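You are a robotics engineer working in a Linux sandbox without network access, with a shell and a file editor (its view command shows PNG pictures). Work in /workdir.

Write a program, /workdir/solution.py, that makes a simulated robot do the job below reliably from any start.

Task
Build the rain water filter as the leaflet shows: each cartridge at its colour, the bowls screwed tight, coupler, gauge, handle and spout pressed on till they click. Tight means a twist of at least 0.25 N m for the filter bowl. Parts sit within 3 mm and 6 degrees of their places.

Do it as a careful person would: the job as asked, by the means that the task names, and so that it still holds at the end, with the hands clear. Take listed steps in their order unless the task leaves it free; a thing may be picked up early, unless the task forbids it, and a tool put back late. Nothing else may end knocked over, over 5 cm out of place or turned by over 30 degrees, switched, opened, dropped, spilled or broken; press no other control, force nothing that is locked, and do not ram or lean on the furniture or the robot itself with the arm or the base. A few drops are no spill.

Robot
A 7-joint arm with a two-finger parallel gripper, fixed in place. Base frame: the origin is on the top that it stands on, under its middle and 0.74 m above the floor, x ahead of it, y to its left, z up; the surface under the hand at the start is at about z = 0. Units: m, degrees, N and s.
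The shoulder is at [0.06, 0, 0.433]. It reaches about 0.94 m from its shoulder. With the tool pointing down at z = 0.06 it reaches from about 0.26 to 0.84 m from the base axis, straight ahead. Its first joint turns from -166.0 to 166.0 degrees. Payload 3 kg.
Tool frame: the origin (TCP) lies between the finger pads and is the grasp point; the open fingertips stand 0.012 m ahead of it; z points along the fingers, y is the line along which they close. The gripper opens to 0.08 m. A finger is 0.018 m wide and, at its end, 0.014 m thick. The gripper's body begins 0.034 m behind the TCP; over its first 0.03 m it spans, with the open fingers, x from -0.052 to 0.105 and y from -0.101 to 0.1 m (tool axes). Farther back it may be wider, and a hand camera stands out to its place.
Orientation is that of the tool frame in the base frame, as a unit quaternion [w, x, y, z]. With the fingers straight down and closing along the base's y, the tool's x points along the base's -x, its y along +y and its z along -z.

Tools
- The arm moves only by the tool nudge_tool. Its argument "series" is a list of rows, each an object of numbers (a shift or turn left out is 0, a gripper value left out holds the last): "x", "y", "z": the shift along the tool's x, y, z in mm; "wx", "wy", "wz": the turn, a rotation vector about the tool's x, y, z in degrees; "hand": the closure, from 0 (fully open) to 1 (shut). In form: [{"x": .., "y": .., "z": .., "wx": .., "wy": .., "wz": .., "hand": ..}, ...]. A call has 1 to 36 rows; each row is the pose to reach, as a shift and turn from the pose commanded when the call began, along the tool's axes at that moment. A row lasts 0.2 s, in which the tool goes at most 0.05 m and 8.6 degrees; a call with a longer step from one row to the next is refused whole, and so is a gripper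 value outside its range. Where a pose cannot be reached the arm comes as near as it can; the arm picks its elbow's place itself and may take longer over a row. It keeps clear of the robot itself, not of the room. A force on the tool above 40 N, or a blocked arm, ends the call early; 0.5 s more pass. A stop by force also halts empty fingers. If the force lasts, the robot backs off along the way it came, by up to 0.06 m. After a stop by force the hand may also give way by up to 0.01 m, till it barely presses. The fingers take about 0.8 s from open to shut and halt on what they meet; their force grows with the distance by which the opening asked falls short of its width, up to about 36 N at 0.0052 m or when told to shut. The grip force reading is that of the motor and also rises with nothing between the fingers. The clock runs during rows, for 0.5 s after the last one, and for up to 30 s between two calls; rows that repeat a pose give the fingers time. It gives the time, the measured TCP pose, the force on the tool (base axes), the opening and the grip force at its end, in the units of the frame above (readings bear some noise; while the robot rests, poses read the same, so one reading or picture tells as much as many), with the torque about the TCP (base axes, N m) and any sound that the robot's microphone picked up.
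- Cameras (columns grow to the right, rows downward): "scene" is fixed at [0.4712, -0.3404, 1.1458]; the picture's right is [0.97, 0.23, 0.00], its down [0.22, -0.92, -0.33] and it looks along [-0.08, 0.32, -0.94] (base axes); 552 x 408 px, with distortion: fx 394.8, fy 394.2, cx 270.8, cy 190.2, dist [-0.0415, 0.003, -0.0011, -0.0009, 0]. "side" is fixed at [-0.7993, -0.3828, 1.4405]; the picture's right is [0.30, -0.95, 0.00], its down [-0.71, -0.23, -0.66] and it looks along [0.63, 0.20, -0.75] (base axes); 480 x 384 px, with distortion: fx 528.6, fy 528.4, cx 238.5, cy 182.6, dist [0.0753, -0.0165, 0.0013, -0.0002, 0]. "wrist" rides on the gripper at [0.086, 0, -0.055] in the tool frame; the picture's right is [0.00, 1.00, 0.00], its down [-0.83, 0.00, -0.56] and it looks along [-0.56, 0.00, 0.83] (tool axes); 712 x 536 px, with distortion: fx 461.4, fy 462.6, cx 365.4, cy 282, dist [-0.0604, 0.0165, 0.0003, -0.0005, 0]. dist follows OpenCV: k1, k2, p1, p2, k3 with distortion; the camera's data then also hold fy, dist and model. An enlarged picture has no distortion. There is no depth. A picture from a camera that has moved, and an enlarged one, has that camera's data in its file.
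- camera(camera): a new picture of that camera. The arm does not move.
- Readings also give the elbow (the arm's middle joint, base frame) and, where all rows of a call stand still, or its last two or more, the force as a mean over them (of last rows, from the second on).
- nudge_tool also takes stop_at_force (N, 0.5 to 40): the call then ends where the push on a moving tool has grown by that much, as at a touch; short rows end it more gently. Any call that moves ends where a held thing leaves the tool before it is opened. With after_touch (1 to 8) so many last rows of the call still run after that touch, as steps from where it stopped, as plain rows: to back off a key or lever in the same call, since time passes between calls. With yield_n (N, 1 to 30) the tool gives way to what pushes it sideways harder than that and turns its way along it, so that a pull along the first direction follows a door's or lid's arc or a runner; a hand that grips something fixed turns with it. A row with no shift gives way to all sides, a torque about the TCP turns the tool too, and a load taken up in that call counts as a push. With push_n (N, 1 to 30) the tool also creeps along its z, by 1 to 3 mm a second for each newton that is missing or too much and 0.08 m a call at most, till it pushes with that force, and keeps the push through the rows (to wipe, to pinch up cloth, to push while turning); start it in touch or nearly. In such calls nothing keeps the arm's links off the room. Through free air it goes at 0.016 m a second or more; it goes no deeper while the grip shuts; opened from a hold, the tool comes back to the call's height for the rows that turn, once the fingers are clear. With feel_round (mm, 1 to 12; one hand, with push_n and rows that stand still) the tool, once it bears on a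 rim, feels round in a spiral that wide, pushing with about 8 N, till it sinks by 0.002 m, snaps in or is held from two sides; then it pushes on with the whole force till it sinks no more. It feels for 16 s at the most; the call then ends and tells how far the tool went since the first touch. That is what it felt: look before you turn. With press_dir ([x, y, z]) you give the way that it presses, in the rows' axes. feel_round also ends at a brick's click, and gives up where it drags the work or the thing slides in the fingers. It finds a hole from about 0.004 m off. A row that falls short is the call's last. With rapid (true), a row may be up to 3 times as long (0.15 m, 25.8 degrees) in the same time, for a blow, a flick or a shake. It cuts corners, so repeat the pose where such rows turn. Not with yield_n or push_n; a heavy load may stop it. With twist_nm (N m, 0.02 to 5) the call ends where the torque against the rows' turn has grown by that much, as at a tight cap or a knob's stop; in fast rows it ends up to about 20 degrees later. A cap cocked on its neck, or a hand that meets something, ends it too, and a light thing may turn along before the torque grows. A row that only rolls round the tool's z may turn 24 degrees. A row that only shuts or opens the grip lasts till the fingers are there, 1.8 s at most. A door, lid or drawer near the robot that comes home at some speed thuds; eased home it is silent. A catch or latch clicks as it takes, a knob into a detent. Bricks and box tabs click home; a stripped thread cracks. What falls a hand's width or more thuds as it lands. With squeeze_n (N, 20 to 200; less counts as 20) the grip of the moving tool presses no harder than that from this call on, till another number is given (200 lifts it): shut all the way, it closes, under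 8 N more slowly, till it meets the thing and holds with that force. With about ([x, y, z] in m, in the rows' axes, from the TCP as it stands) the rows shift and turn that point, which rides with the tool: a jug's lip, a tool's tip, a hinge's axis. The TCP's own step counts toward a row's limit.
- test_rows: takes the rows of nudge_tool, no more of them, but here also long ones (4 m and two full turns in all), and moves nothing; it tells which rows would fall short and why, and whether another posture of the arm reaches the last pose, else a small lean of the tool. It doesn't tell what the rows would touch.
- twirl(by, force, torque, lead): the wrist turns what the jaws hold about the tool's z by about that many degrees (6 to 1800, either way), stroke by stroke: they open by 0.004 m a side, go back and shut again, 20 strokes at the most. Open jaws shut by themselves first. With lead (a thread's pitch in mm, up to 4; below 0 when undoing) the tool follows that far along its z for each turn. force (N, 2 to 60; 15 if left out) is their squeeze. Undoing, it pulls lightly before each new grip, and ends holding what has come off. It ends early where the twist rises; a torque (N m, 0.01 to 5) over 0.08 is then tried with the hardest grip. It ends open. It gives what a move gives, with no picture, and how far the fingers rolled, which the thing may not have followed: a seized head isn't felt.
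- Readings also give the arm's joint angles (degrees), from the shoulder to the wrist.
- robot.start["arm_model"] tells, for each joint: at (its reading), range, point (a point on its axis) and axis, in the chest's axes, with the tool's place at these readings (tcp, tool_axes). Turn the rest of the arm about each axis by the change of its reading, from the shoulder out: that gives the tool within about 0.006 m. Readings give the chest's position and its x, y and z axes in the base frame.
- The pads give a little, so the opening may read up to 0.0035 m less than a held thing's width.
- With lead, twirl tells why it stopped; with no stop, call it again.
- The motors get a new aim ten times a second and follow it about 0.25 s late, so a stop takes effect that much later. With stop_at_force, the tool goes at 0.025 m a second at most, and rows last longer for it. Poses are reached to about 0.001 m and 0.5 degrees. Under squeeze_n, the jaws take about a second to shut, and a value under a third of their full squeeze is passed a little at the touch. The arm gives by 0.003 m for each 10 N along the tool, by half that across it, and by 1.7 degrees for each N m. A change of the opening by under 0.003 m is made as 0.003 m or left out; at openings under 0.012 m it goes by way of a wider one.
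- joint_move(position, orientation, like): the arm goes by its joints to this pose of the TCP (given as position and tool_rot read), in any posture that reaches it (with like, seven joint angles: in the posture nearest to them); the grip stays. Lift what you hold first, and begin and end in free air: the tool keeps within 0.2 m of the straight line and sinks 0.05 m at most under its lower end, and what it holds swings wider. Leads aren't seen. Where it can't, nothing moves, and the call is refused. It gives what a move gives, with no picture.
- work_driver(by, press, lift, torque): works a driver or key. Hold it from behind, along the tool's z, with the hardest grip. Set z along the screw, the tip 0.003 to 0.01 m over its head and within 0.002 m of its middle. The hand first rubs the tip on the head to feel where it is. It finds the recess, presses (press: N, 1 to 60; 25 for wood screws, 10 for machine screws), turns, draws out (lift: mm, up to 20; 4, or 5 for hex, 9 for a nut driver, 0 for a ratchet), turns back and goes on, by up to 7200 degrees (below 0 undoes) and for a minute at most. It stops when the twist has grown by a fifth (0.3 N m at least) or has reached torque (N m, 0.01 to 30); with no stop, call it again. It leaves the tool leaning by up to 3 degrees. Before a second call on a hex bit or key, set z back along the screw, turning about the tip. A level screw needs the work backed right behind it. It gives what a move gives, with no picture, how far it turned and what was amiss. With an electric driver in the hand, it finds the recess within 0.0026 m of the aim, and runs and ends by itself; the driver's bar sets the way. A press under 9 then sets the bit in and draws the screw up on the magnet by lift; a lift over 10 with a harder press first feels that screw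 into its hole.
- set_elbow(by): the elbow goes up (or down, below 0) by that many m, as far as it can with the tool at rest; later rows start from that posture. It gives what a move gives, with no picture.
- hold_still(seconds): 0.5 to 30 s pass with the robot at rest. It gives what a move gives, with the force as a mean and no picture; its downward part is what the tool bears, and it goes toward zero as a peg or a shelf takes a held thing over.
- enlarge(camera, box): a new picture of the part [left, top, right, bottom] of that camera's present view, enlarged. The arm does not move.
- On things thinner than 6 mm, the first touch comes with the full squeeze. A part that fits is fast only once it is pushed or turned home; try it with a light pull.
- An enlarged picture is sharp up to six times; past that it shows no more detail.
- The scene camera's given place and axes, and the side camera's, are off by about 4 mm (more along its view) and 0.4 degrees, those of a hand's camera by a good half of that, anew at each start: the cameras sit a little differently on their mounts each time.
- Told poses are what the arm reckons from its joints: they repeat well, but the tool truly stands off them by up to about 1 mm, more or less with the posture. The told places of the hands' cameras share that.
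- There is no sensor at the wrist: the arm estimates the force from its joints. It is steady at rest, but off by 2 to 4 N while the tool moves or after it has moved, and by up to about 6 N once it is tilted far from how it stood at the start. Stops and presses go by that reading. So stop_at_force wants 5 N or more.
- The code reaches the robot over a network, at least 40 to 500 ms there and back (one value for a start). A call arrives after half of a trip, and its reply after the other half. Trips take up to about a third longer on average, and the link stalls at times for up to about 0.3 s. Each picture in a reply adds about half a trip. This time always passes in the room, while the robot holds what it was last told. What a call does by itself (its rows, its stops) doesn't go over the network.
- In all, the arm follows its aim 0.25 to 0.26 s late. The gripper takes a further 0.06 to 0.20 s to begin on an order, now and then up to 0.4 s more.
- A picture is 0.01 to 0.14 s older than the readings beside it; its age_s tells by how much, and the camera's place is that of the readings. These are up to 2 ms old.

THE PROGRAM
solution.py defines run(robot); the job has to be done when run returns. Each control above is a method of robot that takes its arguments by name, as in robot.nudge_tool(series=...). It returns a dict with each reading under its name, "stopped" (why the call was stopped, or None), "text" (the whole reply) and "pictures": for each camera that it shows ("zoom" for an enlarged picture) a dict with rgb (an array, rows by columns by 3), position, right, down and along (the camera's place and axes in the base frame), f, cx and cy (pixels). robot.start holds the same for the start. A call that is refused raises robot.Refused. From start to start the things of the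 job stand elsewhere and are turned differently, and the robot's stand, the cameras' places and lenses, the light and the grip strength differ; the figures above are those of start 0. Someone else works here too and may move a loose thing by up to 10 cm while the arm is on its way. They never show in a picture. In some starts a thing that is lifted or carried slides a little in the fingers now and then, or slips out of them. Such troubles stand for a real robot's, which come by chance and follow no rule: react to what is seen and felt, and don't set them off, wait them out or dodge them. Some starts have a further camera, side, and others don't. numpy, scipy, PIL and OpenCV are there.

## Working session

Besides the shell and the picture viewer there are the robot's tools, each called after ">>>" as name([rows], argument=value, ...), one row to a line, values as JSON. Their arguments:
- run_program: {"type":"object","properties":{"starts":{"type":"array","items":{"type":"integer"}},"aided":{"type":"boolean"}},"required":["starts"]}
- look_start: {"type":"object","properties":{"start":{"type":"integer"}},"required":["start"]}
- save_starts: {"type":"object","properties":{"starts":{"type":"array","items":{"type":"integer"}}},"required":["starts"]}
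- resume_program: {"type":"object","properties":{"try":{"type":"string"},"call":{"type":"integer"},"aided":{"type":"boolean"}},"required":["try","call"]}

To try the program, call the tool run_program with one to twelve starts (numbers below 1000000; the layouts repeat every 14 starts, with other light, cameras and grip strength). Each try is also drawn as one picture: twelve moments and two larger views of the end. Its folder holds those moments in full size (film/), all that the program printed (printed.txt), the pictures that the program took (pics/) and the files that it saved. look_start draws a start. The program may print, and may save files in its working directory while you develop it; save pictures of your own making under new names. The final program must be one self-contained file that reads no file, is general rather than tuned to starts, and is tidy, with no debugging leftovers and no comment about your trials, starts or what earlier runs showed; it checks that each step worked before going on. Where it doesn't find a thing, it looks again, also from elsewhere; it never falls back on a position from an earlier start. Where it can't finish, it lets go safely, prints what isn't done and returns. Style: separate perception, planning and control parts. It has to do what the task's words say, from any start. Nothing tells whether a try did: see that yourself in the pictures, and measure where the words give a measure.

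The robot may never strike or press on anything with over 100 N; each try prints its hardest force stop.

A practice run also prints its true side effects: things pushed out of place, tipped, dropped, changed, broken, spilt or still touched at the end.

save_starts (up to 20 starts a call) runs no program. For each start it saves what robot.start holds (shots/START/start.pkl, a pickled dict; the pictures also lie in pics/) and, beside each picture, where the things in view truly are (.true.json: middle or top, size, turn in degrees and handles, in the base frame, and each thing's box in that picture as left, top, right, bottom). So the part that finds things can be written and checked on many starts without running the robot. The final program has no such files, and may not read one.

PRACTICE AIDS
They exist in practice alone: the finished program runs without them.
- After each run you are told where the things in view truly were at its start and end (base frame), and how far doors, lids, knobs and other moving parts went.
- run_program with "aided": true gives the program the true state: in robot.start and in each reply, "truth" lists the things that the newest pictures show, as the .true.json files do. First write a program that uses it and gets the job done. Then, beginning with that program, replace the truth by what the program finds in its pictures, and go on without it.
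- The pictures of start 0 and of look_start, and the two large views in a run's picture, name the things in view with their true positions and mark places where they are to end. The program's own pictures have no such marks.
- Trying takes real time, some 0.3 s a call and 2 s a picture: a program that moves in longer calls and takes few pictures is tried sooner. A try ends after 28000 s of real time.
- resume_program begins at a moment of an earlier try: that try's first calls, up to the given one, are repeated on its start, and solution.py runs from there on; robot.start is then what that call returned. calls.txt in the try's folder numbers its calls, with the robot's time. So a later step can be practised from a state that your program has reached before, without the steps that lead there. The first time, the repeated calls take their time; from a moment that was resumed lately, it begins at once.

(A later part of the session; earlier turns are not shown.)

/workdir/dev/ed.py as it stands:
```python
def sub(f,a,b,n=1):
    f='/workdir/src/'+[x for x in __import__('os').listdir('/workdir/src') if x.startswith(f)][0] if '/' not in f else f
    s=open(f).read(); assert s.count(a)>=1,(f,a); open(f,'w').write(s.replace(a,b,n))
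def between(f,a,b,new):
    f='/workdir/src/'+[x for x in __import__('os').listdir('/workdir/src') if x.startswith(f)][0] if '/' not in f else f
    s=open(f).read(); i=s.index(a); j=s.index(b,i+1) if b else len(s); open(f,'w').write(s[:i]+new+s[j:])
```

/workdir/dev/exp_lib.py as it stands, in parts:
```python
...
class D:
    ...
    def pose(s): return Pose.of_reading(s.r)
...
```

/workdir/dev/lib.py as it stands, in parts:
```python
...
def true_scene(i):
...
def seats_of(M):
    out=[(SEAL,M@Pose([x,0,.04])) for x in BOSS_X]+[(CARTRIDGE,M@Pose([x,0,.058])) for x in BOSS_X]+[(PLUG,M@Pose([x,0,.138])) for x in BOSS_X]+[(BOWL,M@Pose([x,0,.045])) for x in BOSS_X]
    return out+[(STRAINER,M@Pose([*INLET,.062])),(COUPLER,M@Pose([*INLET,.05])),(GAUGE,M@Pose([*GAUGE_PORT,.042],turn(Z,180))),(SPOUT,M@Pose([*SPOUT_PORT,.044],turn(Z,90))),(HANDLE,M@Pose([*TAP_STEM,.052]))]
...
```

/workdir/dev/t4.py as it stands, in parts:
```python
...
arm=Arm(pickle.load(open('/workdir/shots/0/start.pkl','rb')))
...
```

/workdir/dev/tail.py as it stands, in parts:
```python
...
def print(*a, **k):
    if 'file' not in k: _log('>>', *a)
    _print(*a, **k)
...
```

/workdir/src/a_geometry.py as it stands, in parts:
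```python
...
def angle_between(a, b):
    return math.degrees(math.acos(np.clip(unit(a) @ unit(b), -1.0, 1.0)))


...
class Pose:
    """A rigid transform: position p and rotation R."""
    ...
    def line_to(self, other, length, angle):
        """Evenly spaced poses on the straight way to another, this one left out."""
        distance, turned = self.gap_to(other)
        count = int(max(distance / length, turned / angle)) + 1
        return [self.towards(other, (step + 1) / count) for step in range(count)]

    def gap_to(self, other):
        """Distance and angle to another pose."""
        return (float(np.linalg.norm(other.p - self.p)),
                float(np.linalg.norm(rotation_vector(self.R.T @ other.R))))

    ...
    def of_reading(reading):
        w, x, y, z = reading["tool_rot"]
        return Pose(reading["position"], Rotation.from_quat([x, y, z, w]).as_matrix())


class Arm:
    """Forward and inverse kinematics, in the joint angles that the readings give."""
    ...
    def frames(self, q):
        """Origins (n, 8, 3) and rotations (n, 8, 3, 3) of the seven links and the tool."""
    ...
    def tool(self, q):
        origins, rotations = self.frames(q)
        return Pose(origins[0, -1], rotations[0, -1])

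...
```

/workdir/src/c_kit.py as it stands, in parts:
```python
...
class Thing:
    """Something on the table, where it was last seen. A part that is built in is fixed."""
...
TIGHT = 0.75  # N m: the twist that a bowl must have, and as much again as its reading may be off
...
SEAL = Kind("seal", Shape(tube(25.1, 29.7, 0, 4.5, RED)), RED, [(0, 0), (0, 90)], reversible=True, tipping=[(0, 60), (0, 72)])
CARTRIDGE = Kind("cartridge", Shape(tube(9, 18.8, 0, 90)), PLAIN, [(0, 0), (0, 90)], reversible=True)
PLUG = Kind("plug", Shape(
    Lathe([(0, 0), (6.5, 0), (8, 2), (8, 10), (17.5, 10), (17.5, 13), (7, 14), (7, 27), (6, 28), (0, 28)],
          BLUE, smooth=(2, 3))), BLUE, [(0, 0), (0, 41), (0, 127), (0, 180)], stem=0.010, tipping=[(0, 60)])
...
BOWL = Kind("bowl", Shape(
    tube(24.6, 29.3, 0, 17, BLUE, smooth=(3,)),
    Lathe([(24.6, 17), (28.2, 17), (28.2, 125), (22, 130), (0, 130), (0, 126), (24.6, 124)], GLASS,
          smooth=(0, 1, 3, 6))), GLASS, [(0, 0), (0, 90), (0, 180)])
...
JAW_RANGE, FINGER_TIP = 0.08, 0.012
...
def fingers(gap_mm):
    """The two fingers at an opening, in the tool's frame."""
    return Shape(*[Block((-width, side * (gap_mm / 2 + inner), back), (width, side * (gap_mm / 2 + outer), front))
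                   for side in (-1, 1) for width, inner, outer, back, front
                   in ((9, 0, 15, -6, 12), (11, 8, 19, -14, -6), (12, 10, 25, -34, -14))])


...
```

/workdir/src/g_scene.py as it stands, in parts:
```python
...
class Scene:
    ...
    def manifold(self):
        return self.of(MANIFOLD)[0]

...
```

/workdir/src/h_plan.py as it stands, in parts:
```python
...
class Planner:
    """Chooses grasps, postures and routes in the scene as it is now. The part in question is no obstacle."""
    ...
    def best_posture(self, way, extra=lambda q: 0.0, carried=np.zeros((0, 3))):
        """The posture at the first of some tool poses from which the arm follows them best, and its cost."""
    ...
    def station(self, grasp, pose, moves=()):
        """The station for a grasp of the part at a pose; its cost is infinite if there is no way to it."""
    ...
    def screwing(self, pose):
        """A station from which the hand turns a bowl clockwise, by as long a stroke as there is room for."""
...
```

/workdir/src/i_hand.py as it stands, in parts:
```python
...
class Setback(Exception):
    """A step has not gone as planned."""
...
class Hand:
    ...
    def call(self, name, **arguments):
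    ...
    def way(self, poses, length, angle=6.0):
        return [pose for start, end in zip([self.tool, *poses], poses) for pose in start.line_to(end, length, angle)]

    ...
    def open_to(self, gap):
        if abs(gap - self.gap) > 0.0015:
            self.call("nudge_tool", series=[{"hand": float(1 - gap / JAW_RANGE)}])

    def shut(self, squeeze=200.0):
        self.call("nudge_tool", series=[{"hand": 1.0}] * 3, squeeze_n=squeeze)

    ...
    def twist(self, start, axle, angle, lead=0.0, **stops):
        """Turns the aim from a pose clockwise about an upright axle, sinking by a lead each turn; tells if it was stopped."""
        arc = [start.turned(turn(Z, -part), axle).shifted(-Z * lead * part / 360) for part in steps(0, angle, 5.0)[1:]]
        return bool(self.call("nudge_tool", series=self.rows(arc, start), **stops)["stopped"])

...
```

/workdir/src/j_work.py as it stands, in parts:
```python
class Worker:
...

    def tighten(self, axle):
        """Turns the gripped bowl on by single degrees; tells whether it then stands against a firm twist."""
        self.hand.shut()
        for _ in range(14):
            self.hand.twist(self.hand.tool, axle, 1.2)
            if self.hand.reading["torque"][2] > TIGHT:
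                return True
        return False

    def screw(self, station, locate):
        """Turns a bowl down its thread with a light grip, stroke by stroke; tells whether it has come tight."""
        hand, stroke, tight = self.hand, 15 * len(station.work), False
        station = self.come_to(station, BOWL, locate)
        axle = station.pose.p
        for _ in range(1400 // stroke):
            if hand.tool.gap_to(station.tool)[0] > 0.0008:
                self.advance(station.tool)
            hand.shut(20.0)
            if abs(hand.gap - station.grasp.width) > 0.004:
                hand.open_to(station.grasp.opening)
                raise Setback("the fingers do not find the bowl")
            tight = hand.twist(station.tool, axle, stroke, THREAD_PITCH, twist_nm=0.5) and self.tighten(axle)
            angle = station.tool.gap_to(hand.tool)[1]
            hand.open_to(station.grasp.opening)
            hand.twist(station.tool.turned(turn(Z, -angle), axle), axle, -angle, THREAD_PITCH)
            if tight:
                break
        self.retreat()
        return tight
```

```bash
cd /workdir && cat src/a_geometry.py | sed -n '/^class Arm/,$p'; sed -n '/^class Planner/,$p' src/h_plan.py | head -230
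```

```text
class Arm:
    """Forward and inverse kinematics, in the joint angles that the readings give."""

    LINKS = [(0.0, 0.0, 0), (0.0, 0.0, -90), (0.0, 0.316, 90), (0.0825, 0.0, 90),
             (-0.0825, 0.384, -90), (0.0, 0.0, 90), (0.088, 0.0, 90)]
    SIGN = np.array([1, 1, 1, -1, 1, -1, 1])
    ZERO = np.array([0, 0, 0, 0, 0, 180, 0])
    FLANGE = Pose((0.0, 0.0, 0.207), np.diag([-1.0, -1.0, 1.0]))

    def __init__(self, start):
        model = start["arm_model"]
        self.shoulder = np.round(np.add(start["chest position"], model["point"][0]), 3)
        self.low, self.high = np.array(model["range"], float).T

    def _link_turn(self, index, radians):
        twist = math.radians(self.LINKS[index][2])
        ct, st = round(math.cos(twist)), round(math.sin(twist))
        c, s = np.cos(radians), np.sin(radians)
        rows = [c, -s, 0 * c, s * ct, c * ct, 0 * c - st, s * st, c * st, 0 * c + ct]
        return np.stack(rows, -1).reshape(np.shape(radians) + (3, 3))

    def frames(self, q):
        """Origins (n, 8, 3) and rotations (n, 8, 3, 3) of the seven links and the tool."""
        angles = np.radians(np.atleast_2d(q) * self.SIGN + self.ZERO)
        p = np.tile(self.shoulder, (len(angles), 1))
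        R = np.tile(np.eye(3), (len(angles), 1, 1))
        origins, rotations = [], []
        for index, (across, along, _) in enumerate(self.LINKS):
            p = p + R[:, :, 0] * across
            R = R @ self._link_turn(index, angles[:, index])
            p = p + R[:, :, 2] * along
            origins.append(p)
            rotations.append(R)
        origins.append(p + R @ self.FLANGE.p)
        rotations.append(R @ self.FLANGE.R)
        return np.stack(origins, 1), np.stack(rotations, 1)

    def tool(self, q):
        origins, rotations = self.frames(q)
        return Pose(origins[0, -1], rotations[0, -1])

    def margin(self, q):
        """Degrees to the nearest joint limit."""
        return np.minimum(q - self.low, self.high - q).min(axis=-1)

    def postures(self, pose, step=2.0):
        """All postures (n, 7) that reach a tool pose, for a sweep of the last joint."""
        flange = pose @ self.FLANGE.inverse()
        q7 = np.tile(np.radians(np.arange(self.low[6], self.high[6], step)), 4)
        branch6 = np.repeat([1.0, -1.0, 1.0, -1.0], len(q7) // 4)
        branch2 = np.repeat([1.0, 1.0, -1.0, -1.0], len(q7) // 4)
        R6 = flange.R @ np.swapaxes(self._link_turn(6, q7), 1, 2)
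        back = self.shoulder - (flange.p - R6[:, :, 0] * self.LINKS[6][0])
        upper, fore, offset = self.LINKS[2][1], self.LINKS[4][1], self.LINKS[3][0]
        a, b = math.hypot(upper, offset), math.hypot(fore, offset)
        with np.errstate(invalid="ignore"):
            bend = np.arccos(((back ** 2).sum(1) - a * a - b * b) / (2 * a * b))
            q4 = -bend - math.atan2(offset, upper) - math.atan2(offset, fore)
            side = offset - offset * np.cos(q4) - upper * np.sin(q4)
            down = offset * np.sin(q4) - upper * np.cos(q4) - fore
            back6 = np.einsum("nij,ni->nj", R6, back)
            q6 = (np.arctan2(back6[:, 0], back6[:, 1])
                  + branch6 * np.arccos(down / np.hypot(back6[:, 0], back6[:, 1])))
        R5 = R6 @ np.swapaxes(self._link_turn(5, q6), 1, 2)
        back5 = np.einsum("nij,ni->nj", R5, back)
        q5 = np.arctan2(-back5[:, 1] / side, back5[:, 0] / side)
        R3 = R5 @ np.swapaxes(self._link_turn(3, q4) @ self._link_turn(4, q5), 1, 2)
        q2 = branch2 * np.arccos(np.clip(R3[:, 2, 2], -1, 1))
        q1 = np.arctan2(branch2 * R3[:, 1, 2], branch2 * R3[:, 0, 2])
        q3 = np.arctan2(branch2 * R3[:, 2, 1], -branch2 * R3[:, 2, 0])
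        q = (np.degrees(np.column_stack([q1, q2, q3, q4, q5, q6, q7])) - self.ZERO) * self.SIGN
        q[:, :6] = wrap(q[:, :6])
        q = q[np.isfinite(q).all(1)]
        return q[self.margin(q) > 0]

    def follow(self, q, pose):
        """The postures that the least joint motion brings from q (n, 7) to a pose near by, and which get there."""
        for _ in range(8):
            origins, rotations = self.frames(q)
            p, R = origins[:, -1], rotations[:, -1]
            twist = np.cross(R, pose.R[None], axis=1).sum(2) / 2
            error = np.hstack([pose.p - p, 0.3 * twist])
            there = np.linalg.norm(error, axis=1) < 5e-4
            if there.all():
                break
            axes = rotations[:, :7, :, 2] * self.SIGN[:, None]
            jacobian = np.dstack([np.cross(axes, p[:, None] - origins[:, :7]), 0.3 * axes])
            normal = jacobian.transpose(0, 2, 1) @ jacobian + 1e-5 * np.eye(6)
            change = (jacobian @ np.linalg.solve(normal, error[..., None]))[..., 0]
            q = q + np.degrees(change) / np.maximum(np.abs(change).max(1, keepdims=True) / 0.2, 1.0)
        return q, there


class Planner:
    """Chooses grasps, postures and routes in the scene as it is now. The part in question is no obstacle."""

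    def __init__(self, arm, scene, part=None, shunned=(), ignored=()):
        self.arm, self.scene, self.part, self.space = arm, scene, part, Space(scene, (part, *ignored))
        self.shunned = shunned  # postures that have failed
        self.random = scene.random
        self.free_air = 0.15 if scene.of(SPOUT) else 0.2  # no thing in an unknown place is this high
        ball = unit(np.array([v for v in itertools.product((-1, -0.4, 0, 0.4, 1), repeat=3) if max(map(abs, v)) == 1]))
        self.ball = ball[ball[:, 2] < 0.1][::2]

    def arm_room(self, q, tool_points):
        """The room that the links keep from the things, and the wrist and points on the tool from the robot itself."""
        origins, rotations = self.arm.frames(q)
        middles = np.stack([origins[:, link] + rotations[:, link] @ np.array(middle) / 1000 for link, middle, _ in ARM_BALLS], 1)
        radii = np.array([radius for _, _, radius in ARM_BALLS]) / 1000
        room = self.space.room((middles[:, :, None] + radii[:, None, None] * self.ball).reshape(len(q), -1, 3))
        points = np.float32(np.hstack([placed(tool_points, rotations[:, -1], origins[:, -1]), middles[:, WRIST_BALLS]]))
        radii = np.concatenate([np.zeros(len(tool_points)), radii[WRIST_BALLS]])
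        room = np.minimum(room, (np.linalg.norm(points - FOOT, axis=-1) - radii).min(1) - FOOT_RADIUS)
        shoulder, axle = origins[:, 0], 0.07 * rotations[:, 1, :, 2]
        for start, end, radius in ((shoulder - 0.25 * Z, shoulder, 0.06), (shoulder - axle, shoulder + axle, 0.058),
                                   (shoulder, origins[:, 2], 0.06)):
            arms, span = points - np.float32(start[:, None]), np.float32(end - start)[:, None]
            share = np.clip((arms * span).sum(-1, keepdims=True) / (span * span).sum(-1, keepdims=True), 0, 1)
            room = np.minimum(room, (np.linalg.norm(arms - share * span, axis=-1) - radii).min(1) - radius - SELF_MARGIN)
        return room

    def posture_costs(self, q):
        """Low for an upright elbow, a plain wrist, and joints well inside their ranges."""
        margin = self.arm.margin(q)
        straight_wrist = np.maximum(1 - np.abs(q[:, 5]) / 20, 0) * np.abs(np.sin(np.radians(q[:, 4])))
        costs = ((np.abs(q[:, 2]) + np.abs(q[:, 4])) / 150 + np.maximum(12 - margin, 0) ** 2 / 60 + straight_wrist
                 + np.maximum(50 - q[:, 3], 0) ** 2 / 200 + np.maximum(-45 - q[:, 1], 0) / 20)
        for failed in self.shunned:
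            costs += 2 * np.maximum(1 - np.abs(q - failed).max(1) / 40, 0)
        return np.where(margin > 2.5, costs, np.inf)

    def hand_costs(self, R, p, gap, slack=0.0):
        """What tilt and narrowness cost at tool poses; infinite where the hand does not fit."""
        costs = 1.2 * (1 + R[:, 2, 2]) + 0.006 * np.degrees(np.arccos(np.clip(-R[:, 2, 2], -1, 1))) + 3 * np.abs(R[:, 2, 1])
        wrist = np.linalg.norm(p - R[:, :, 2] * self.arm.FLANGE.p[2] - self.arm.shoulder, axis=1)
        costs[(R[:, 2, 2] > 0.1) | (np.abs(R[:, 2, 1]) > 0.55) | (wrist > 0.8)] = np.inf
        jaws = fingers(round(1000 * gap))
        for points, lift, above, least, weight in ((HAND.points(0.04), 0.0, 0.7, 0.004, 0.0),
                                                   (jaws.points(0.004), slack, 0.0, 0.002, 0.005),
                                                   (HAND.points(0.008), 0.0, 0.7, 0.004, 0.005)):
            some = np.flatnonzero(costs < np.inf)
            for chunk in np.array_split(some, 1 + len(some) // 200):
                room = self.space.room(placed(points, R[chunk], p[chunk] + lift * Z), above)
                costs[chunk] += narrowness(room, least, weight)
        return costs

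    def best_posture(self, way, extra=lambda q: 0.0, carried=np.zeros((0, 3))):
        """The posture at the first of some tool poses from which the arm follows them best, and its cost."""
        first = self.arm.postures(way[0], 4.0)
        costs = self.posture_costs(first)
        first = q = first[costs < np.inf]
        costs, traced = costs[costs < np.inf], [q]
        for pose in [pose for start, end in zip(way, way[1:]) for pose in start.line_to(end, 0.04, 12)]:
            q, there = self.arm.follow(q, pose)
            costs = np.where(there & (np.abs(q - traced[-1]).max(1) < 30), np.maximum(costs, self.posture_costs(q)), np.inf)
            traced.append(q)
        costs = costs + extra(first)
        some = np.argsort(costs)[:min(24, np.isfinite(costs).sum())]
        if len(some) == 0:
            return None, np.inf
        room = self.arm_room(np.array(traced)[:, some].reshape(-1, 7), np.concatenate([HAND.points(0.04), carried]))
        costs = costs[some] + narrowness(room.reshape(-1, len(some)).min(0), 0.004, 0.008)
        return first[some[costs.argmin()]], costs.min()

    def station(self, grasp, pose, moves=()):
        """The station for a grasp of the part at a pose; its cost is infinite if there is no way to it."""
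        shape, tool = self.part.kind.shape, pose @ grasp.pose
        hand = np.concatenate([fingers(round(1000 * grasp.opening)).points(0.003), HAND.points(0.008)])
        work = [move @ tool for move in moves]
        carried = np.concatenate([fingers(round(1000 * grasp.opening)).corners, grasp.pose.inverse()(shape.points(shape.size / 2))])
        for back in (0.0, 0.04) if len(self.arm.postures(tool, 4.0)) else ():
            aside = tool.ahead(-back)(hand)
            sweep = np.concatenate([aside + Z * lift for lift in (0.004, 0.01, 0.02, 0.035, 0.05)])
            if not grasp.slack and (shape.distance(pose.inverse()(sweep)).min() < 0.0003 or self.space.sunk(aside, 0) > 0):
                continue
            part, lowest = pose(shape.points(0.008)), aside[:, 2].min()
            beneath = self.space.maps[2][self.space.cells(part)].max() if grasp.carries else 0.0
            least = max(0.05, 0.025 + part[:, 2].max() - lowest, 0.025 + beneath - part[:, 2].min())
            ample = max(least + grasp.carries * sag(self.part.kind), self.free_air - lowest, 0.08)
            for rise, cost in ((ample, 0.0), (least, 0.4)):
                station = Station(grasp, pose, back, min(rise, 0.17), work)
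                way = [station.top, station.aside, tool] + (work or [station.above, station.top] * (back > 0))
                station.posture, station.cost = self.best_posture(way, lambda q: cost, carried)
                if station.cost < np.inf:
                    return station
        return Station(grasp, pose)

    def reach(self, some_grasps, poses, moves=()):
        """The cheapest station of one of some grasps at one of some poses of the part, or None."""
        stations = cheapest([Options(self, some_grasps, poses, moves=moves)])
        return stations and stations[0]

    def transfer(self, start, goals, inserting=False, limit=14.0, moves=()):
        """The cheapest transfer of the part from a pose to one of some poses, or None."""
        some = [grasp for grasp in grasps(self.part.kind) if grasp.inserts or not inserting]
        picks = Options(self, some, self.part.kind.alike(start), slack=PICK_SLACK)
        stations = cheapest([picks, Options(self, some, goals, picks.costs.min(1) < np.inf, moves)], limit)
        return stations and Transfer(*stations)

    def free_spots(self, count=3):
        """Places on the table, within easy reach, with the most room about them."""
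        taken = np.uint8(self.space.maps[0] < 0.001)
        outside = np.zeros_like(taken)
        cv2.fillConvexPoly(outside, np.int32(self.space.cells(self.scene.table)[::-1]).T, 1)
        room = cv2.distanceTransform(taken & outside, cv2.DIST_L2, 5)[::5, ::5] * Space.CELL
        spots = np.dstack([*np.indices(room.shape)[::-1] * 5 * Space.CELL + Space.CORNER[:, None, None], 0 * room])
        merit = np.minimum(room, 0.13) - 0.5 * np.abs(np.linalg.norm((spots - self.arm.shoulder)[..., :2], axis=-1) - 0.5)
        merit -= 0.05 * np.linalg.norm(spots - self.part.centre, axis=-1) + (room < self.part.kind.shape.size + 0.01)
        chosen = []
        while len(chosen) < count and merit.max() > -0.5:
            chosen.append(spots.reshape(-1, 3)[merit.argmax()])
            merit[np.linalg.norm(spots - chosen[-1], axis=-1) < 0.12] = -1.0
        return chosen

    def resting(self, rest, spot):
        """The poses in which the part has a certain rest at a spot on the table."""
        kind = self.part.kind
        poses = [Pose(spot, turn(Z, yaw)) @ rest.shifted(-rest.R @ kind.shape.centre * (1, 1, 0)) for yaw in range(0, 360, 20)]
        return [pose @ twin for pose in poses[::2] for twin in kind.twins[::6]] if kind.round and rest.axis[2] < 0.99 else poses

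    def parkings(self):
        """Sets of poses in which the part can be left: in its own hole, or at free spots. The upright ones come first."""
        kind, spots = self.part.kind, self.free_spots()
        if kind in self.scene.sockets:
            yield [[self.scene.sockets[kind] @ Pose(R=turn(Z, yaw)) for yaw in range(0, 360, 20)]]
        for rest in sorted(kind.rests + kind.tipping, key=lambda rest: -rest.axis[2]):
            if spots:
                yield [self.resting(rest, spot) for spot in spots]

    def next_transfer(self, seat, start=None):
        """The transfer to make now, and the cost of all: to the seat, or to a place that leads there."""
        kind, start = self.part.kind, start or self.part.pose
        best = self.transfer(start, kind.alike(seat), True)
        limit = best.cost if best else 24.0
        for parking in self.parkings() if limit > 4.5 else ():
            gain = parking[0][0].axis[2] - start.axis[2]
            for poses in parking if limit > 4.5 and gain > -0.1 else ():
                first = self.transfer(start, poses, limit=limit - 2.5)
                if first:
                    then = self.transfer(first.place.pose, kind.alike(seat), True)
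                    back = not then and self.transfer(seat, poses, True)
                    other = back and self.transfer(start, kind.alike(back.place.pose))
                    first, then = (other, back) if other else (first, then)
                    cost = first.cost + 1.5 + (then.cost if then else 8.0)
                    if cost < limit and (then or gain > 0.1):
                        best, limit = first, cost
                    break
        return best, limit

    def out_of_the_way(self, point, limit):
        """The cheapest transfer that leaves the part farther from a point, as upright as may be; or None."""
        def distance(pose):
            return np.linalg.norm((pose(self.part.kind.shape.centre) - point)[:2])

        for parking in self.parkings():
            least = max(distance(self.part.pose), max(map(distance, parking[0])) - 0.025) + 0.01
            poses = [pose for pose in parking[0] if distance(pose) > least]
            transfer = poses and self.transfer(self.part.pose, poses, limit=limit)
            if transfer:
                return transfer
        return None

    def put_down(self, grasp):
        """A station at which the held part can be left, as upright as may be. At worst it is left to tip over."""
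        held = self.part.kind.on_level(self.part.pose.R)
        for poses in itertools.chain(*self.parkings(), (self.resting(held, spot) for spot in self.free_spots())):
            station = self.reach([grasp], poses)
            if station:
                return station
        return None

    def screwing(self, pose):
        """A station from which the hand turns a bowl clockwise, by as long a stroke as there is room for."""
        best = None
        for stroke in (150, 105, 75, 45, 30):
            moves = [Pose().turned(turn(Z, -angle), pose.p) for angle in range(15, stroke + 1, 15)]
            station = self.reach(BOWL_TURNS, BOWL.alike(pose), moves)
            if station:
                station.cost += station.grasp.cost + 90 / stroke
                best = station if best is None or station.cost < best.cost else best
        return best

    def pushing(self, seat=None):
        """A station from which the shut fingers push the part into the open, so far that it can go on to a seat if given."""
        start, centre = self.part.pose, self.part.centre
        points = start(self.part.kind.shape.points(0.003))
        core, low, top = points - 0.004 * unit(points - centre) + 0.002 * Z, points[:, 2].min(), points[:, 2].max()
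        ways = [length * heading(angle) for length in (0.035, 0.07, 0.11) for angle in range(0, 360, 15)]
        farthest = max(np.linalg.norm(centre - self.arm.shoulder) - 0.01, 0.8)
        ways = [way for way in ways if self.scene.on_table((centre + way)[None], -0.05)[0]
                and np.linalg.norm(centre + way - self.arm.shoulder) < farthest
                and self.space.sunk(core + steps(0 * Z, way, 0.006)[1:, None], 0).max() < 0.001]
        ways.sort(key=lambda way: np.linalg.norm(way) / 4 + self.random.normal(0, 0.002)
                  - self.space.room((points + way + 0.04 * Z)[None], 0.0)[0] - self.space.room((points + way + 0.002 * Z)[None], 0.0)[0])
        tried = 0
        for way in ways:
            along, station = unit(way), None
            for height in steps(low + 0.002, max(top - 0.005, low + 0.002), 0.007):
                behind = centre + along * (((points[points[:, 2] > height - 0.002] - centre) @ along).min() - 0.02)
                poses = [Pose([*behind[:2], height], turn(Z, bearing(way) + yaw)) for yaw in range(0, 360, 15)]
                station = station or self.reach(PUSHES, poses, list(map(Pose, steps(0 * Z, way + 0.009 * along, 0.015)[1:])))
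            if station and station.cost < 7:
                if seat is None or self.next_transfer(seat, start.shifted(way))[0]:
                    return station
                tried += 1
                if tried == 8:
                    break
        return None

    def ways_out(self):
        """Ways on which the part, caged in the coupler, can be drawn over the table to open places, passage by passage."""
        half = 140
        points = self.part.centre * (1, 1, 0) + np.dstack([*np.mgrid[-half:half + 1, -half:half + 1] * Space.CELL,
                                                           np.zeros((2 * half + 1,) * 2)])
        tops = self.space.maps[0][self.space.cells(points)]
        low, middle, high = (ndimage.distance_transform_edt(tops < height).ravel() * Space.CELL for height in (0.003, 0.009, 0.05))
        index, points = np.arange(tops.size).reshape(tops.shape), points.reshape(-1, 3)
        pairs = np.hstack([[index[1:-1, 1:-1].ravel(), np.roll(index, step, (0, 1))[1:-1, 1:-1].ravel()]
                           for step in ((0, 1), (1, 0), (1, 1), (1, -1))])
        room = np.minimum(low - 0.008, middle - 0.018)
        weight = np.where(room < -0.006, 1e4, 1 + 0.12 / np.maximum(room + 0.007, 0.001) ** 0.5 * np.exp(-room / 0.008))
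        at_end = 8 * (np.maximum(0.09 - high, 0) + np.maximum(0.015 - room, 0)
                      + np.maximum(0.22 - np.linalg.norm((points - self.arm.shoulder)[:, :2], axis=1), 0))
```

```bash
cd /workdir && cat > /tmp/tight3.py <<'EOF'
import pickle,sys,glob,numpy as np,os
exec(open('dev/lib.py').read())
np.set_printoptions(suppress=True,linewidth=200,precision=0)
def strm(run):
    out=[]
    with open(f'{run}/calls.pkl','rb') as f:
        while True:
            try: out.append(pickle.load(f))
            except Exception: break
    return out
st=pickle.load(open('shots/0/start.pkl','rb')); arm=Arm(st)
def amp(q):
    o,R=arm.frames(np.array(q,float)); axes=R[0,:7,:,2]*arm.SIGN[:,None]
    J=np.hstack([np.cross(axes,o[0,-1]-o[0,:7]),axes])  # 7x6
    P=np.linalg.pinv(J)
    return np.linalg.norm(P,axis=1)
for run in sorted(glob.glob('runs/03[6-9]_*')):
    if not os.path.exists(run+'/calls.pkl'): continue
    cs=strm(run); tot={}; info={}
    for i,c in enumerate(cs):
        name,kw,rep=c[-3:]
        if name=='nudge_tool' and 'twist_nm' in kw:
            prev=cs[i-1][-1]
            a=Pose.of_reading(prev).gap_to(Pose.of_reading(rep))[1]
            key=next((k for k in tot if np.linalg.norm(np.array(k)-np.array(rep['position'][:2]))<0.03),tuple(rep['position'][:2]))
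            tot[key]=tot.get(key,0)+a
            d=info.setdefault(key,dict(stops=[],amp=0,F=0))
            am=amp(rep['joint angles']); d['amp']=np.maximum(d['amp'],am); d['F']=max(d['F'],abs(rep['ft_force'][2]),abs(prev['ft_force'][2])); d['q6']=rep['joint angles'][5]
            if rep.get('stopped'): d['stops'].append(round(tot[key]))
    for k,d in info.items():
        if d['amp'][2]>4 or len(d['stops'])!=1 or not 850<d['stops'][0]<1050:
            print(run[9:],np.array(k)*1000,d['stops'],'tot %.0f'%tot[k],'ampF',d['amp'][:3],'ampTz %.1f'%d['amp'][5],'F %.0f'%d['F'],'q6 %.0f'%d['q6'])
        else: print(run[9:],d['stops'],end='; ')
EOF
python /tmp/tight3.py
```

```text
start43 [216. 225.] [907] tot 907 ampF [ 6.  4. 11.] ampTz 0.9 F 4 q6 23
start43 [215. 321.] [917] tot 917 ampF [ 4.  4. 12.] ampTz 0.9 F 3 q6 8
start43 [216. 416.] [904] tot 904 ampF [3. 4. 7.] ampTz 0.9 F 3 q6 17
start45 [216.  25.] [910] tot 910 ampF [ 5.  5. 13.] ampTz 0.6 F 12 q6 -24
start45 [215. 120.] [909, 909] tot 909 ampF [ 8.  5. 47.] ampTz 0.8 F 22 q6 -10
start45 [215. 215.] [909] tot 909 ampF [ 6.  4. 16.] ampTz 0.8 F 12 q6 -19
start49 [216.  25.] [899] tot 899 ampF [ 4.  4. 11.] ampTz 0.6 F 10 q6 -22
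start49 [216. 120.] [906] tot 906 ampF [ 8.  5. 41.] ampTz 0.8 F 24 q6 -9
start49 [215. 215.] [911] tot 911 ampF [4. 4. 7.] ampTz 0.8 F 4 q6 43
start52 [ 374. -216.] [908] tot 908 ampF [ 4.  4. 11.] ampTz 0.9 F 4 q6 11
start52 [ 470. -215.] [901] tot 901 ampF [4. 3. 6.] ampTz 0.9 F 2 q6 18
start52 [909]; start53 [382.  78.] [921] tot 921 ampF [ 4.  4. 20.] ampTz 0.9 F 1 q6 6
start42 [310.   7.] [908] tot 908 ampF [4. 4. 7.] ampTz 0.8 F 4 q6 42
start42 [377.  74.] [910] tot 910 ampF [ 4.  4. 21.] ampTz 0.9 F 5 q6 6
start42 [445. 142.] [903] tot 903 ampF [4. 4. 7.] ampTz 0.9 F 2 q6 13
start45 [215.  25.] [900] tot 900 ampF [ 5.  5. 14.] ampTz 0.6 F 11 q6 -24
start45 [215. 120.] [567, 891] tot 891 ampF [ 8.  5. 50.] ampTz 0.8 F 21 q6 -9
start45 [215. 215.] [904] tot 904 ampF [4. 4. 7.] ampTz 0.8 F 4 q6 43
start48 [311.   7.] [903] tot 903 ampF [4. 4. 7.] ampTz 0.9 F 2 q6 42
start48 [378.  74.] [916] tot 916 ampF [ 4.  4. 22.] ampTz 0.9 F 10 q6 6
start48 [445. 141.] [901] tot 901 ampF [4. 4. 9.] ampTz 0.9 F 3 q6 13
start59 [214.  25.] [903] tot 903 ampF [ 5.  5. 14.] ampTz 0.6 F 11 q6 -24
start59 [215. 119.] [908] tot 908 ampF [ 5.  4. 13.] ampTz 0.7 F 13 q6 -24
start59 [215. 215.] [905] tot 905 ampF [ 6.  4. 15.] ampTz 0.8 F 11 q6 -19
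start60 [311.   7.] [902] tot 902 ampF [4. 4. 7.] ampTz 0.8 F 4 q6 41
start60 [445. 142.] [909] tot 909 ampF [4. 4. 9.] ampTz 0.9 F 2 q6 15
start63 [216.  25.] [902] tot 902 ampF [ 5.  5. 14.] ampTz 0.6 F 11 q6 -24
start63 [215. 120.] [907] tot 907 ampF [ 8.  5. 45.] ampTz 0.8 F 14 q6 -10
start63 [215. 215.] [913] tot 913 ampF [4. 4. 7.] ampTz 0.8 F 4 q6 43
start65 [215.  25.] [905] tot 905 ampF [ 5.  5. 14.] ampTz 0.6 F 9 q6 -24
start65 [215. 120.] [906] tot 906 ampF [ 5.  4. 13.] ampTz 0.7 F 11 q6 -25
start65 [215. 215.] [913] tot 913 ampF [ 6.  4. 15.] ampTz 0.8 F 9 q6 -18
start68 [378.  74.] [903] tot 903 ampF [ 4.  4. 20.] ampTz 0.9 F 14 q6 6
start68 [445. 142.] [901] tot 901 ampF [4. 3. 9.] ampTz 0.9 F 5 q6 13
start68 [312.   8.] [903] tot 903 ampF [ 5.  6. 18.] ampTz 0.8 F 5 q6 -18
start69 [215.  25.] [904] tot 904 ampF [ 5.  5. 14.] ampTz 0.6 F 10 q6 -24
start69 [215. 120.] [921] tot 921 ampF [ 8.  5. 46.] ampTz 0.8 F 25 q6 -10
start69 [215. 215.] [906] tot 906 ampF [ 6.  4. 16.] ampTz 0.8 F 7 q6 -18
start70 [311.   7.] [173, 891] tot 891 ampF [4. 4. 7.] ampTz 0.9 F 2 q6 39
start70 [379.  74.] [912] tot 912 ampF [ 4.  4. 20.] ampTz 1.0 F 8 q6 6
start70 [446. 142.] [903] tot 903 ampF [4. 3. 9.] ampTz 0.9 F 2 q6 14
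start71 [215. 224.] [912] tot 912 ampF [ 5.  7. 14.] ampTz 0.9 F 10 q6 -22
start71 [215. 319.] [905] tot 905 ampF [ 4.  4. 13.] ampTz 0.9 F 4 q6 9
start71 [215. 414.] [918] tot 918 ampF [3. 4. 6.] ampTz 0.9 F 2 q6 17
start72 [215.  25.] [907] tot 907 ampF [ 5.  4. 14.] ampTz 0.6 F 12 q6 -24
start72 [215. 120.] [906] tot 906 ampF [ 8.  5. 42.] ampTz 0.8 F 27 q6 -11
start72 [216. 215.] [900] tot 900 ampF [4. 3. 6.] ampTz 0.8 F 5 q6 40
start76 [312.   6.] [902] tot 902 ampF [4. 4. 7.] ampTz 0.9 F 3 q6 42
start76 [379.  73.] [904] tot 904 ampF [ 4.  4. 22.] ampTz 0.9 F 8 q6 6
start76 [446. 140.] [904] tot 904 ampF [4. 3. 9.] ampTz 0.9 F 2 q6 13
start78 [311.   7.] [903] tot 903 ampF [4. 4. 7.] ampTz 0.9 F 2 q6 41
start78 [378.  74.] [913] tot 913 ampF [ 4.  4. 22.] ampTz 1.0 F 4 q6 6
start78 [446. 141.] [1785] tot 1785 ampF [4. 3. 8.] ampTz 0.9 F 3 q6 14
start80 [ 375. -215.] [906] tot 906 ampF [ 4.  4. 10.] ampTz 0.9 F 2 q6 11
start80 [ 470. -215.] [902] tot 902 ampF [4. 3. 5.] ampTz 0.9 F 1 q6 18
start80 [909]; 
```

```bash
cd /workdir && cat > /tmp/amp2.py <<'EOF'
exec(open('/tmp/tight3.py').read().split('for run in')[0])
for run in sorted(glob.glob('runs/03[89]_*')):
    if not os.path.exists(run+'/calls.pkl'): continue
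    cs=strm(run); seg=[]
    for i,c in enumerate(cs):
        n,name,kw,rep=c
        if name=='nudge_tool':
            a=amp(rep['joint angles'])[:3].max()
            if a>26:
                F=np.abs(rep['ft_force']).max()
                if seg and n-seg[-1][1]<8: s=seg[-1]; s[1]=n; s[2]=max(s[2],a); s[3]=max(s[3],F); s[5]+=bool(rep['stopped'])
                else: seg.append([n,n,a,F,np.round(np.array(rep['position'])*1000).astype(int).tolist(),int(bool(rep['stopped']))])
    print(run[9:],'; '.join(f"{s[0]}-{s[1]} a{s[2]:.0f} F{s[3]:.0f} {s[4]} st{s[5]}" for s in seg))
EOF
python /tmp/amp2.py; sed -n '/^class Options/,/^class Planner/p' src/h_plan.py
```

```text
start59 114-116 a40 F1 [222, 52, 162] st0; 198-200 a33 F2 [215, 120, 161] st0
start60 580-580 a31 F1 [816, 421, 62] st0; 592-592 a48 F6 [840, 372, 56] st0; 604-604 a95 F1 [843, 380, 68] st0; 705-705 a51 F2 [839, 374, 55] st0; 718-718 a58 F2 [842, 377, 62] st0; 731-731 a67 F1 [842, 377, 62] st0; 745-745 a35 F2 [838, 375, 57] st0; 759-759 a58 F1 [839, 375, 56] st0; 773-773 a44 F2 [838, 375, 55] st0; 787-787 a49 F1 [839, 375, 56] st0; 801-801 a37 F1 [838, 374, 56] st0
start63 67-67 a26 F1 [365, 58, 162] st0; 83-85 a44 F1 [222, 51, 163] st0; 160-162 a33 F2 [215, 120, 161] st0; 588-646 a56 F26 [215, 120, 158] st1
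start65 107-109 a39 F2 [222, 51, 162] st0; 157-159 a29 F1 [220, 146, 162] st0; 182-184 a34 F2 [215, 120, 162] st0
start68 
start69 717-773 a54 F25 [215, 120, 158] st1
start70 
start71 691-691 a31 F1 [234, -89, 162] st0
start72 188-190 a29 F1 [224, 94, 162] st0; 213-215 a32 F1 [216, 120, 161] st0; 664-731 a62 F34 [215, 120, 158] st12
start76 
start78 
start80 
class Options:
    """The tool poses of some grasps (rows) at some poses of a part (columns), with their costs as far as known.

    The moves are those that the tool is to make from there, as transforms of the base frame.
    """

    def __init__(self, planner, some_grasps, poses, wanted=True, moves=(), slack=np.inf):
        self.planner, self.grasps, self.poses, self.moves = planner, some_grasps, poses, moves
        (grasp_R, grasp_p), (part_R, part_p) = stacked([grasp.pose for grasp in some_grasps]), stacked(poses)
        self.R, self.p = part_R @ grasp_R[:, None], np.einsum("pij,gj->gpi", part_R, grasp_p) + part_p
        openings = np.array([grasp.opening for grasp in some_grasps])
        self.hand_costs = np.zeros(self.p.shape[:2]) + np.where(wanted, 0.0, np.inf).reshape(-1, 1)
        slack = min(some_grasps[0].slack, slack)
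        for move, opening in itertools.product([Pose(), *moves], np.unique(openings)):
            some = (openings == opening)[:, None] & (self.hand_costs < np.inf)
            costs = planner.hand_costs(move.R @ self.R[some], move(self.p[some]), opening, slack)
            self.hand_costs[some] = np.maximum(self.hand_costs[some], costs)
        self.costs, self.stations = self.hand_costs.copy(), {}

    def best(self, row):
        """The cheapest station of a grasp if that is settled; else one more of them is worked out."""
        cell = row, self.costs[row].argmin()
        if cell in self.stations:
            return self.stations[cell]
        station = self.stations[cell] = self.planner.station(self.grasps[row], self.poses[cell[1]], self.moves)
        alike = ((self.R * self.R[cell]).sum((2, 3)) > 2.9) & (np.linalg.norm(self.p - self.p[cell], axis=-1) < 0.03)
        self.costs[alike] = np.maximum(self.costs, self.hand_costs + 0.9 * min(station.cost, 4.0))[alike]
        station.cost += self.hand_costs[cell]
        for known, other in self.stations.items():
            self.costs[known] = other.cost
        return None


def cheapest(options, limit=14.0):
    """The stations, one from each set of options, that share a grasp and cost the least; or None."""
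    own = np.array([grasp.cost for grasp in options[0].grasps])
    for _ in range(150):
        totals = own + sum(some.costs.min(1) for some in options)
        if totals.min() > limit:
            break
        stations = list(itertools.takewhile(bool, (some.best(totals.argmin()) for some in options)))
        if len(stations) == len(options):
            return stations
    return None


class Planner:
```

```bash
cd /workdir && cat > /tmp/e1.py <<'EOF'
exec(open('dev/ed.py').read())
sub('a','''    def follow(self, q, pose):
''','''    def jacobians(self, origins, rotations, lever=1.0):
        """How each joint (n, 7) shifts and turns the tool, the turn counted at the end of a lever."""
        axes = rotations[:, :7, :, 2] * self.SIGN[:, None]
        return np.dstack([np.cross(axes, origins[:, -1:] - origins[:, :7]), lever * axes])

    def numbness(self, q):
        """How many newtons at the tool a newton metre in the joints can pass for."""
        return np.linalg.norm(np.linalg.pinv(self.jacobians(*self.frames(q)))[:, :3], axis=2).max(1)

    def follow(self, q, pose):
''')
sub('a','''            axes = rotations[:, :7, :, 2] * self.SIGN[:, None]
            jacobian = np.dstack([np.cross(axes, p[:, None] - origins[:, :7]), 0.3 * axes])
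''','''            jacobian = self.jacobians(origins, rotations, 0.3)
''')
sub('h','''    def best_posture(self, way, extra=lambda q: 0.0, carried=np.zeros((0, 3))):
        """The posture at the first of some tool poses from which the arm follows them best, and its cost."""
''','''    def best_posture(self, way, extra=lambda q: 0.0, carried=np.zeros((0, 3)), by_feel=False):
        """The posture at the first of some tool poses from which the arm follows them best, and its cost.

        For work by feel, the arm should end in a posture in which it feels well.
        """
''')
sub('h','''        costs = costs + extra(first)
''','''        costs = costs + extra(first) + (np.maximum(self.arm.numbness(q) - 23, 0) / 6 if by_feel and len(q) else 0.0)
''')
sub('h','self.best_posture(way, lambda q: cost, carried)','self.best_posture(way, lambda q: cost, carried, bool(work))')
sub('i','''        if abs(gap - self.gap) > 0.0015:
            self.call("nudge_tool", series=[{"hand": float(1 - gap / JAW_RANGE)}])
''','''        """Sets the opening, again if a stop has halted the fingers."""
        for _ in range(3 * (abs(gap - self.gap) > 0.0015)):
            if not self.call("nudge_tool", series=[{"hand": float(1 - gap / JAW_RANGE)}])["stopped"]:
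                break
''')
sub('j','''    def tighten(self, axle):
        """Turns the gripped bowl on by single degrees; tells whether it then stands against a firm twist."""
        self.hand.shut()
        for _ in range(14):
            self.hand.twist(self.hand.tool, axle, 1.2)
            if self.hand.reading["torque"][2] > TIGHT:
                return True
        return False
''','''    def tighten(self, station):
        """Turns the gripped bowl on by single degrees; tells whether it then stands against a firm twist."""
        self.hand.shut()
        for _ in range(14):
            if self.hand.twist(self.hand.tool, station.pose.p, 1.2) or np.linalg.norm(self.hand.force) > 25.0:
                self.hand.open_to(station.grasp.opening)
                raise Setback("the twist cannot be felt in this posture")
            if self.hand.reading["torque"][2] > TIGHT:
                return True
        return False
''')
sub('j','and self.tighten(axle)','and self.tighten(station)')
EOF
python /tmp/e1.py; cat dev/t4.py
```

```text
exec(open('/workdir/dev/lib.py').read())
arm=Arm(pickle.load(open('/workdir/shots/0/start.pkl','rb')))
tl=lambda st:angle_between(st.tool.axis,-Z)
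def go(P,st,held=None):
    global q,s
    t=time.time(); pts=hand_points()
    if held: pts=np.concatenate([pts,st.grasp.pose.inverse()(held.kind.shape.points(.012))])
    r=P.route(q,st.posture,pts); s+=('' if r and len(r)<3 else '{%s}'%(r and len(r)))+('{%.0fs}'%(time.time()-t) if time.time()-t>3 else '')
    if not r: pickle.dump((q,st.posture,pts,[(t.kind.name,t.pose.p,t.pose.R) for t in S.things if t is not held],S.table),open('/tmp/nr%d_%d.pkl'%(i,len(s)),'wb'))
    q=st.posture
for i in map(int,sys.argv[1:]):
    S=true_scene(i); s=''; T0=time.time(); q=np.array([36.5,-6.5,3.1,137.3,.5,49.2,39.3]); seats=seats_of(S.manifold.pose)
    for part in S.of(PLUG):
        P=Planner(arm,S,part)
        if Planner(arm,S.with_things([Thing(k,p,True) for k,p in seats[3:6]]),part).next_transfer(seats[7][1])[1]>5.5:
            tr=P.out_of_the_way(part.centre,6.0)
            if tr: s+=' move(%d,%d)%.1f'%(*part.pose.p[:2]*1000,tr.cost); part.pose=tr.place.pose; continue
            t=time.time(); r=P.raking(seats[6][1],S.of(COUPLER)[0]); s+=' rake(%d,%d)'%tuple(part.pose.p[:2]*1000)
            if r:
                tr=r; d=(tr.place.tool.p-tr.place.work[len(tr.place.work)//2].p)*[1,1,0]; go(Planner(arm,S),tr.pick); go(Planner(arm,S,S.of(COUPLER)[0]),tr.place,S.of(COUPLER)[0]); s+='w%.0f'%(1000*tr.pick.grasp.width); s+='%.1f(%.0f)>%s[%.0fs]'%(tr.cost,tl(tr.place),(d[:2]*1000).round(),time.time()-t); part.pose=part.pose.shifted(d)
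            else: s+='FAIL'
    for k,seat in seats:
        part=[t for t in S.of(k) if not t.fixed]; part=min(part,key=lambda t:np.linalg.norm(t.centre-seat.p)) if k is not CARTRIDGE else [t for t in part if t.name.startswith(['mesh','sed','carb'][3-len(part)])][0]
        s+=' '+k.name[:3]; seat=swivelled(k,seat) if k is SPOUT else seat; goal=seat.shifted(Z*.018) if k is SEAL else seat
        for step in range(3):
            t=time.time(); P=Planner(arm,S,part); tr,c=P.next_transfer(goal)
            if tr is None: s+=':FAIL(%d,%d)'%tuple(part.pose.p[:2]*1000); break
            s+=':%.1f'%tr.cost+('(%.0f>%.0f)'%(tl(tr.pick),tl(tr.place)) if tl(tr.pick)+tl(tr.place)>5 else '')+('[%.0fs]'%(time.time()-t) if time.time()-t>4 else '')
            go(Planner(arm,S),tr.pick); go(P,tr.place,part); part.pose=tr.place.pose
            if np.linalg.norm(part.pose.p-goal.p)<1e-6: break
        part.pose=seat; part.fixed=True
        if k is SEAL: st=Planner(arm,S,part).reach(SEAL_PRESSES,SEAL.alike(seat)); s+='+%.1f(%.0f)'%(st.cost,tl(st)) if st else '+FAIL'
        if k is BOWL: st=Planner(arm,S,part).screwing(seat); s+='+%.1f(%.0f)/%d'%(st.cost,tl(st),15*len(st.work)) if st else '+FAIL'
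    print(i,s,'%.0fs'%(time.time()-T0),flush=True)
```

```bash
cd /workdir && cat > dev/t7.py <<'EOF'
exec(open('/workdir/dev/lib.py').read())
arm=Arm(pickle.load(open('/workdir/shots/0/start.pkl','rb')))
tl=lambda st:angle_between(st.tool.axis,-Z)
for i in map(int,sys.argv[1:]):
    S=true_scene(i); seats=seats_of(S.manifold.pose); s=''
    S.things=[t for t in S.things if t.kind not in (SEAL,CARTRIDGE,PLUG,BOWL)]
    S.things+=[Thing(k,p,True) for k,p in seats[:9]]
    for k,p in sorted(seats[9:12],key=lambda kp:np.linalg.norm((kp[1].p-arm.shoulder)[:2])):
        part=Thing(k,p,True); S.things.append(part); t=time.time()
        st=Planner(arm,S,part).screwing(p)
        q=st.posture[None]; way=[st.top,st.aside,st.tool]+st.work; am=[]
        for pose in [pose for a,b in zip(way,way[1:]) for pose in a.line_to(b,0.04,12)]:
            q,_=arm.follow(q,pose); am.append(arm.numbness(q)[0])
        s+=' | %.1f tilt%.0f /%d numb %.0f..%.0f q6 %.0f [%.0fs]'%(st.cost,tl(st),15*len(st.work),max(am[-len(st.work):]),am[-1],q[0,5],time.time()-t)
    print(i,s,flush=True)
EOF
python dev/t7.py 0 2 3 7 9 10
```

```text
0  | 4.0 tilt30 /75 numb 6..6 q6 39 [15s] | 2.1 tilt0 /150 numb 21..21 q6 7 [4s] | 1.6 tilt0 /150 numb 6..5 q6 13 [2s]
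2  | 6.9 tilt15 /45 numb 11..10 q6 -22 [2s] | 7.1 tilt15 /45 numb 9..8 q6 -26 [14s] | 4.0 tilt30 /75 numb 5..5 q6 41 [9s]
3  | 6.9 tilt15 /45 numb 11..10 q6 -22 [2s] | 6.6 tilt0 /105 numb 38..27 q6 -10 [13s] | 4.0 tilt30 /75 numb 5..5 q6 41 [9s]
7  | 6.9 tilt15 /45 numb 11..10 q6 -22 [3s] | 6.5 tilt0 /105 numb 38..28 q6 -10 [15s] | 4.0 tilt0 /105 numb 12..8 q6 -16 [9s]
9  | 6.9 tilt15 /45 numb 11..10 q6 -22 [3s] | 7.2 tilt15 /45 numb 9..8 q6 -26 [14s] | 4.0 tilt30 /75 numb 5..5 q6 41 [10s]
10  | 1.4 tilt0 /150 numb 8..8 q6 11 [2s] | 1.4 tilt0 /150 numb 5..5 q6 18 [2s] | 1.4 tilt0 /150 numb 4..4 q6 27 [2s]
```

```bash
cd /workdir && cat > /tmp/e1.py <<'EOF'
exec(open('dev/ed.py').read())
sub('h','''        costs = costs + extra(first) + (np.maximum(self.arm.numbness(q) - 23, 0) / 6 if by_feel and len(q) else 0.0)
''','''        costs = costs + extra(first)
        if by_feel and len(q):
            costs += np.max([np.maximum(self.arm.numbness(q) - 23, 0) for q in traced[len(traced) // 3::2]], 0) / 4
''')
sub('h','For work by feel, the arm should end in a posture in which it feels well.','For work by feel, the arm should feel well on the later part of the way.')
EOF
python /tmp/e1.py; (python dev/t7.py 0 2 3 4 5 &  python dev/t7.py 6 7 9 1 8; wait)
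```

```text
6  | 3.8 tilt30 /75 numb 6..6 q6 39 [17s] | 2.1 tilt0 /150 numb 22..22 q6 7 [4s] | 1.5 tilt0 /150 numb 9..9 q6 14 [3s]
0  | 4.0 tilt30 /75 numb 6..6 q6 39 [19s] | 2.1 tilt0 /150 numb 21..21 q6 7 [4s] | 1.6 tilt0 /150 numb 6..5 q6 13 [3s]
7  | 6.9 tilt15 /45 numb 11..10 q6 -22 [3s] | 7.0 tilt15 /45 numb 9..8 q6 -26 [16s] | 4.0 tilt0 /105 numb 12..8 q6 -16 [9s]
2  | 6.9 tilt15 /45 numb 11..10 q6 -22 [3s] | 7.1 tilt15 /45 numb 9..8 q6 -26 [16s] | 4.0 tilt30 /75 numb 5..5 q6 41 [11s]
9  | 6.9 tilt15 /45 numb 11..10 q6 -22 [3s] | 7.2 tilt15 /45 numb 9..8 q6 -26 [16s] | 4.0 tilt30 /75 numb 5..5 q6 41 [11s]
3  | 6.9 tilt15 /45 numb 11..10 q6 -22 [3s] | 7.0 tilt15 /45 numb 9..7 q6 -26 [16s] | 4.0 tilt30 /75 numb 5..5 q6 41 [9s]
1  | 3.7 tilt0 /105 numb 15..13 q6 -28 [12s] | 1.5 tilt0 /150 numb 11..11 q6 9 [3s] | 1.4 tilt0 /150 numb 5..5 q6 16 [3s]
4  | 4.1 tilt30 /105 numb 7..7 q6 37 [17s] | 2.1 tilt0 /150 numb 23..23 q6 7 [3s] | 1.6 tilt0 /150 numb 9..9 q6 14 [3s]
8  | 4.1 tilt30 /105 numb 7..7 q6 37 [16s] | 2.1 tilt0 /150 numb 23..23 q6 7 [4s] | 1.6 tilt0 /150 numb 9..9 q6 15 [3s]
5  | 4.1 tilt30 /105 numb 7..7 q6 37 [17s] | 2.2 tilt0 /150 numb 23..23 q6 7 [4s] | 1.6 tilt0 /150 numb 5..5 q6 13 [3s]
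```

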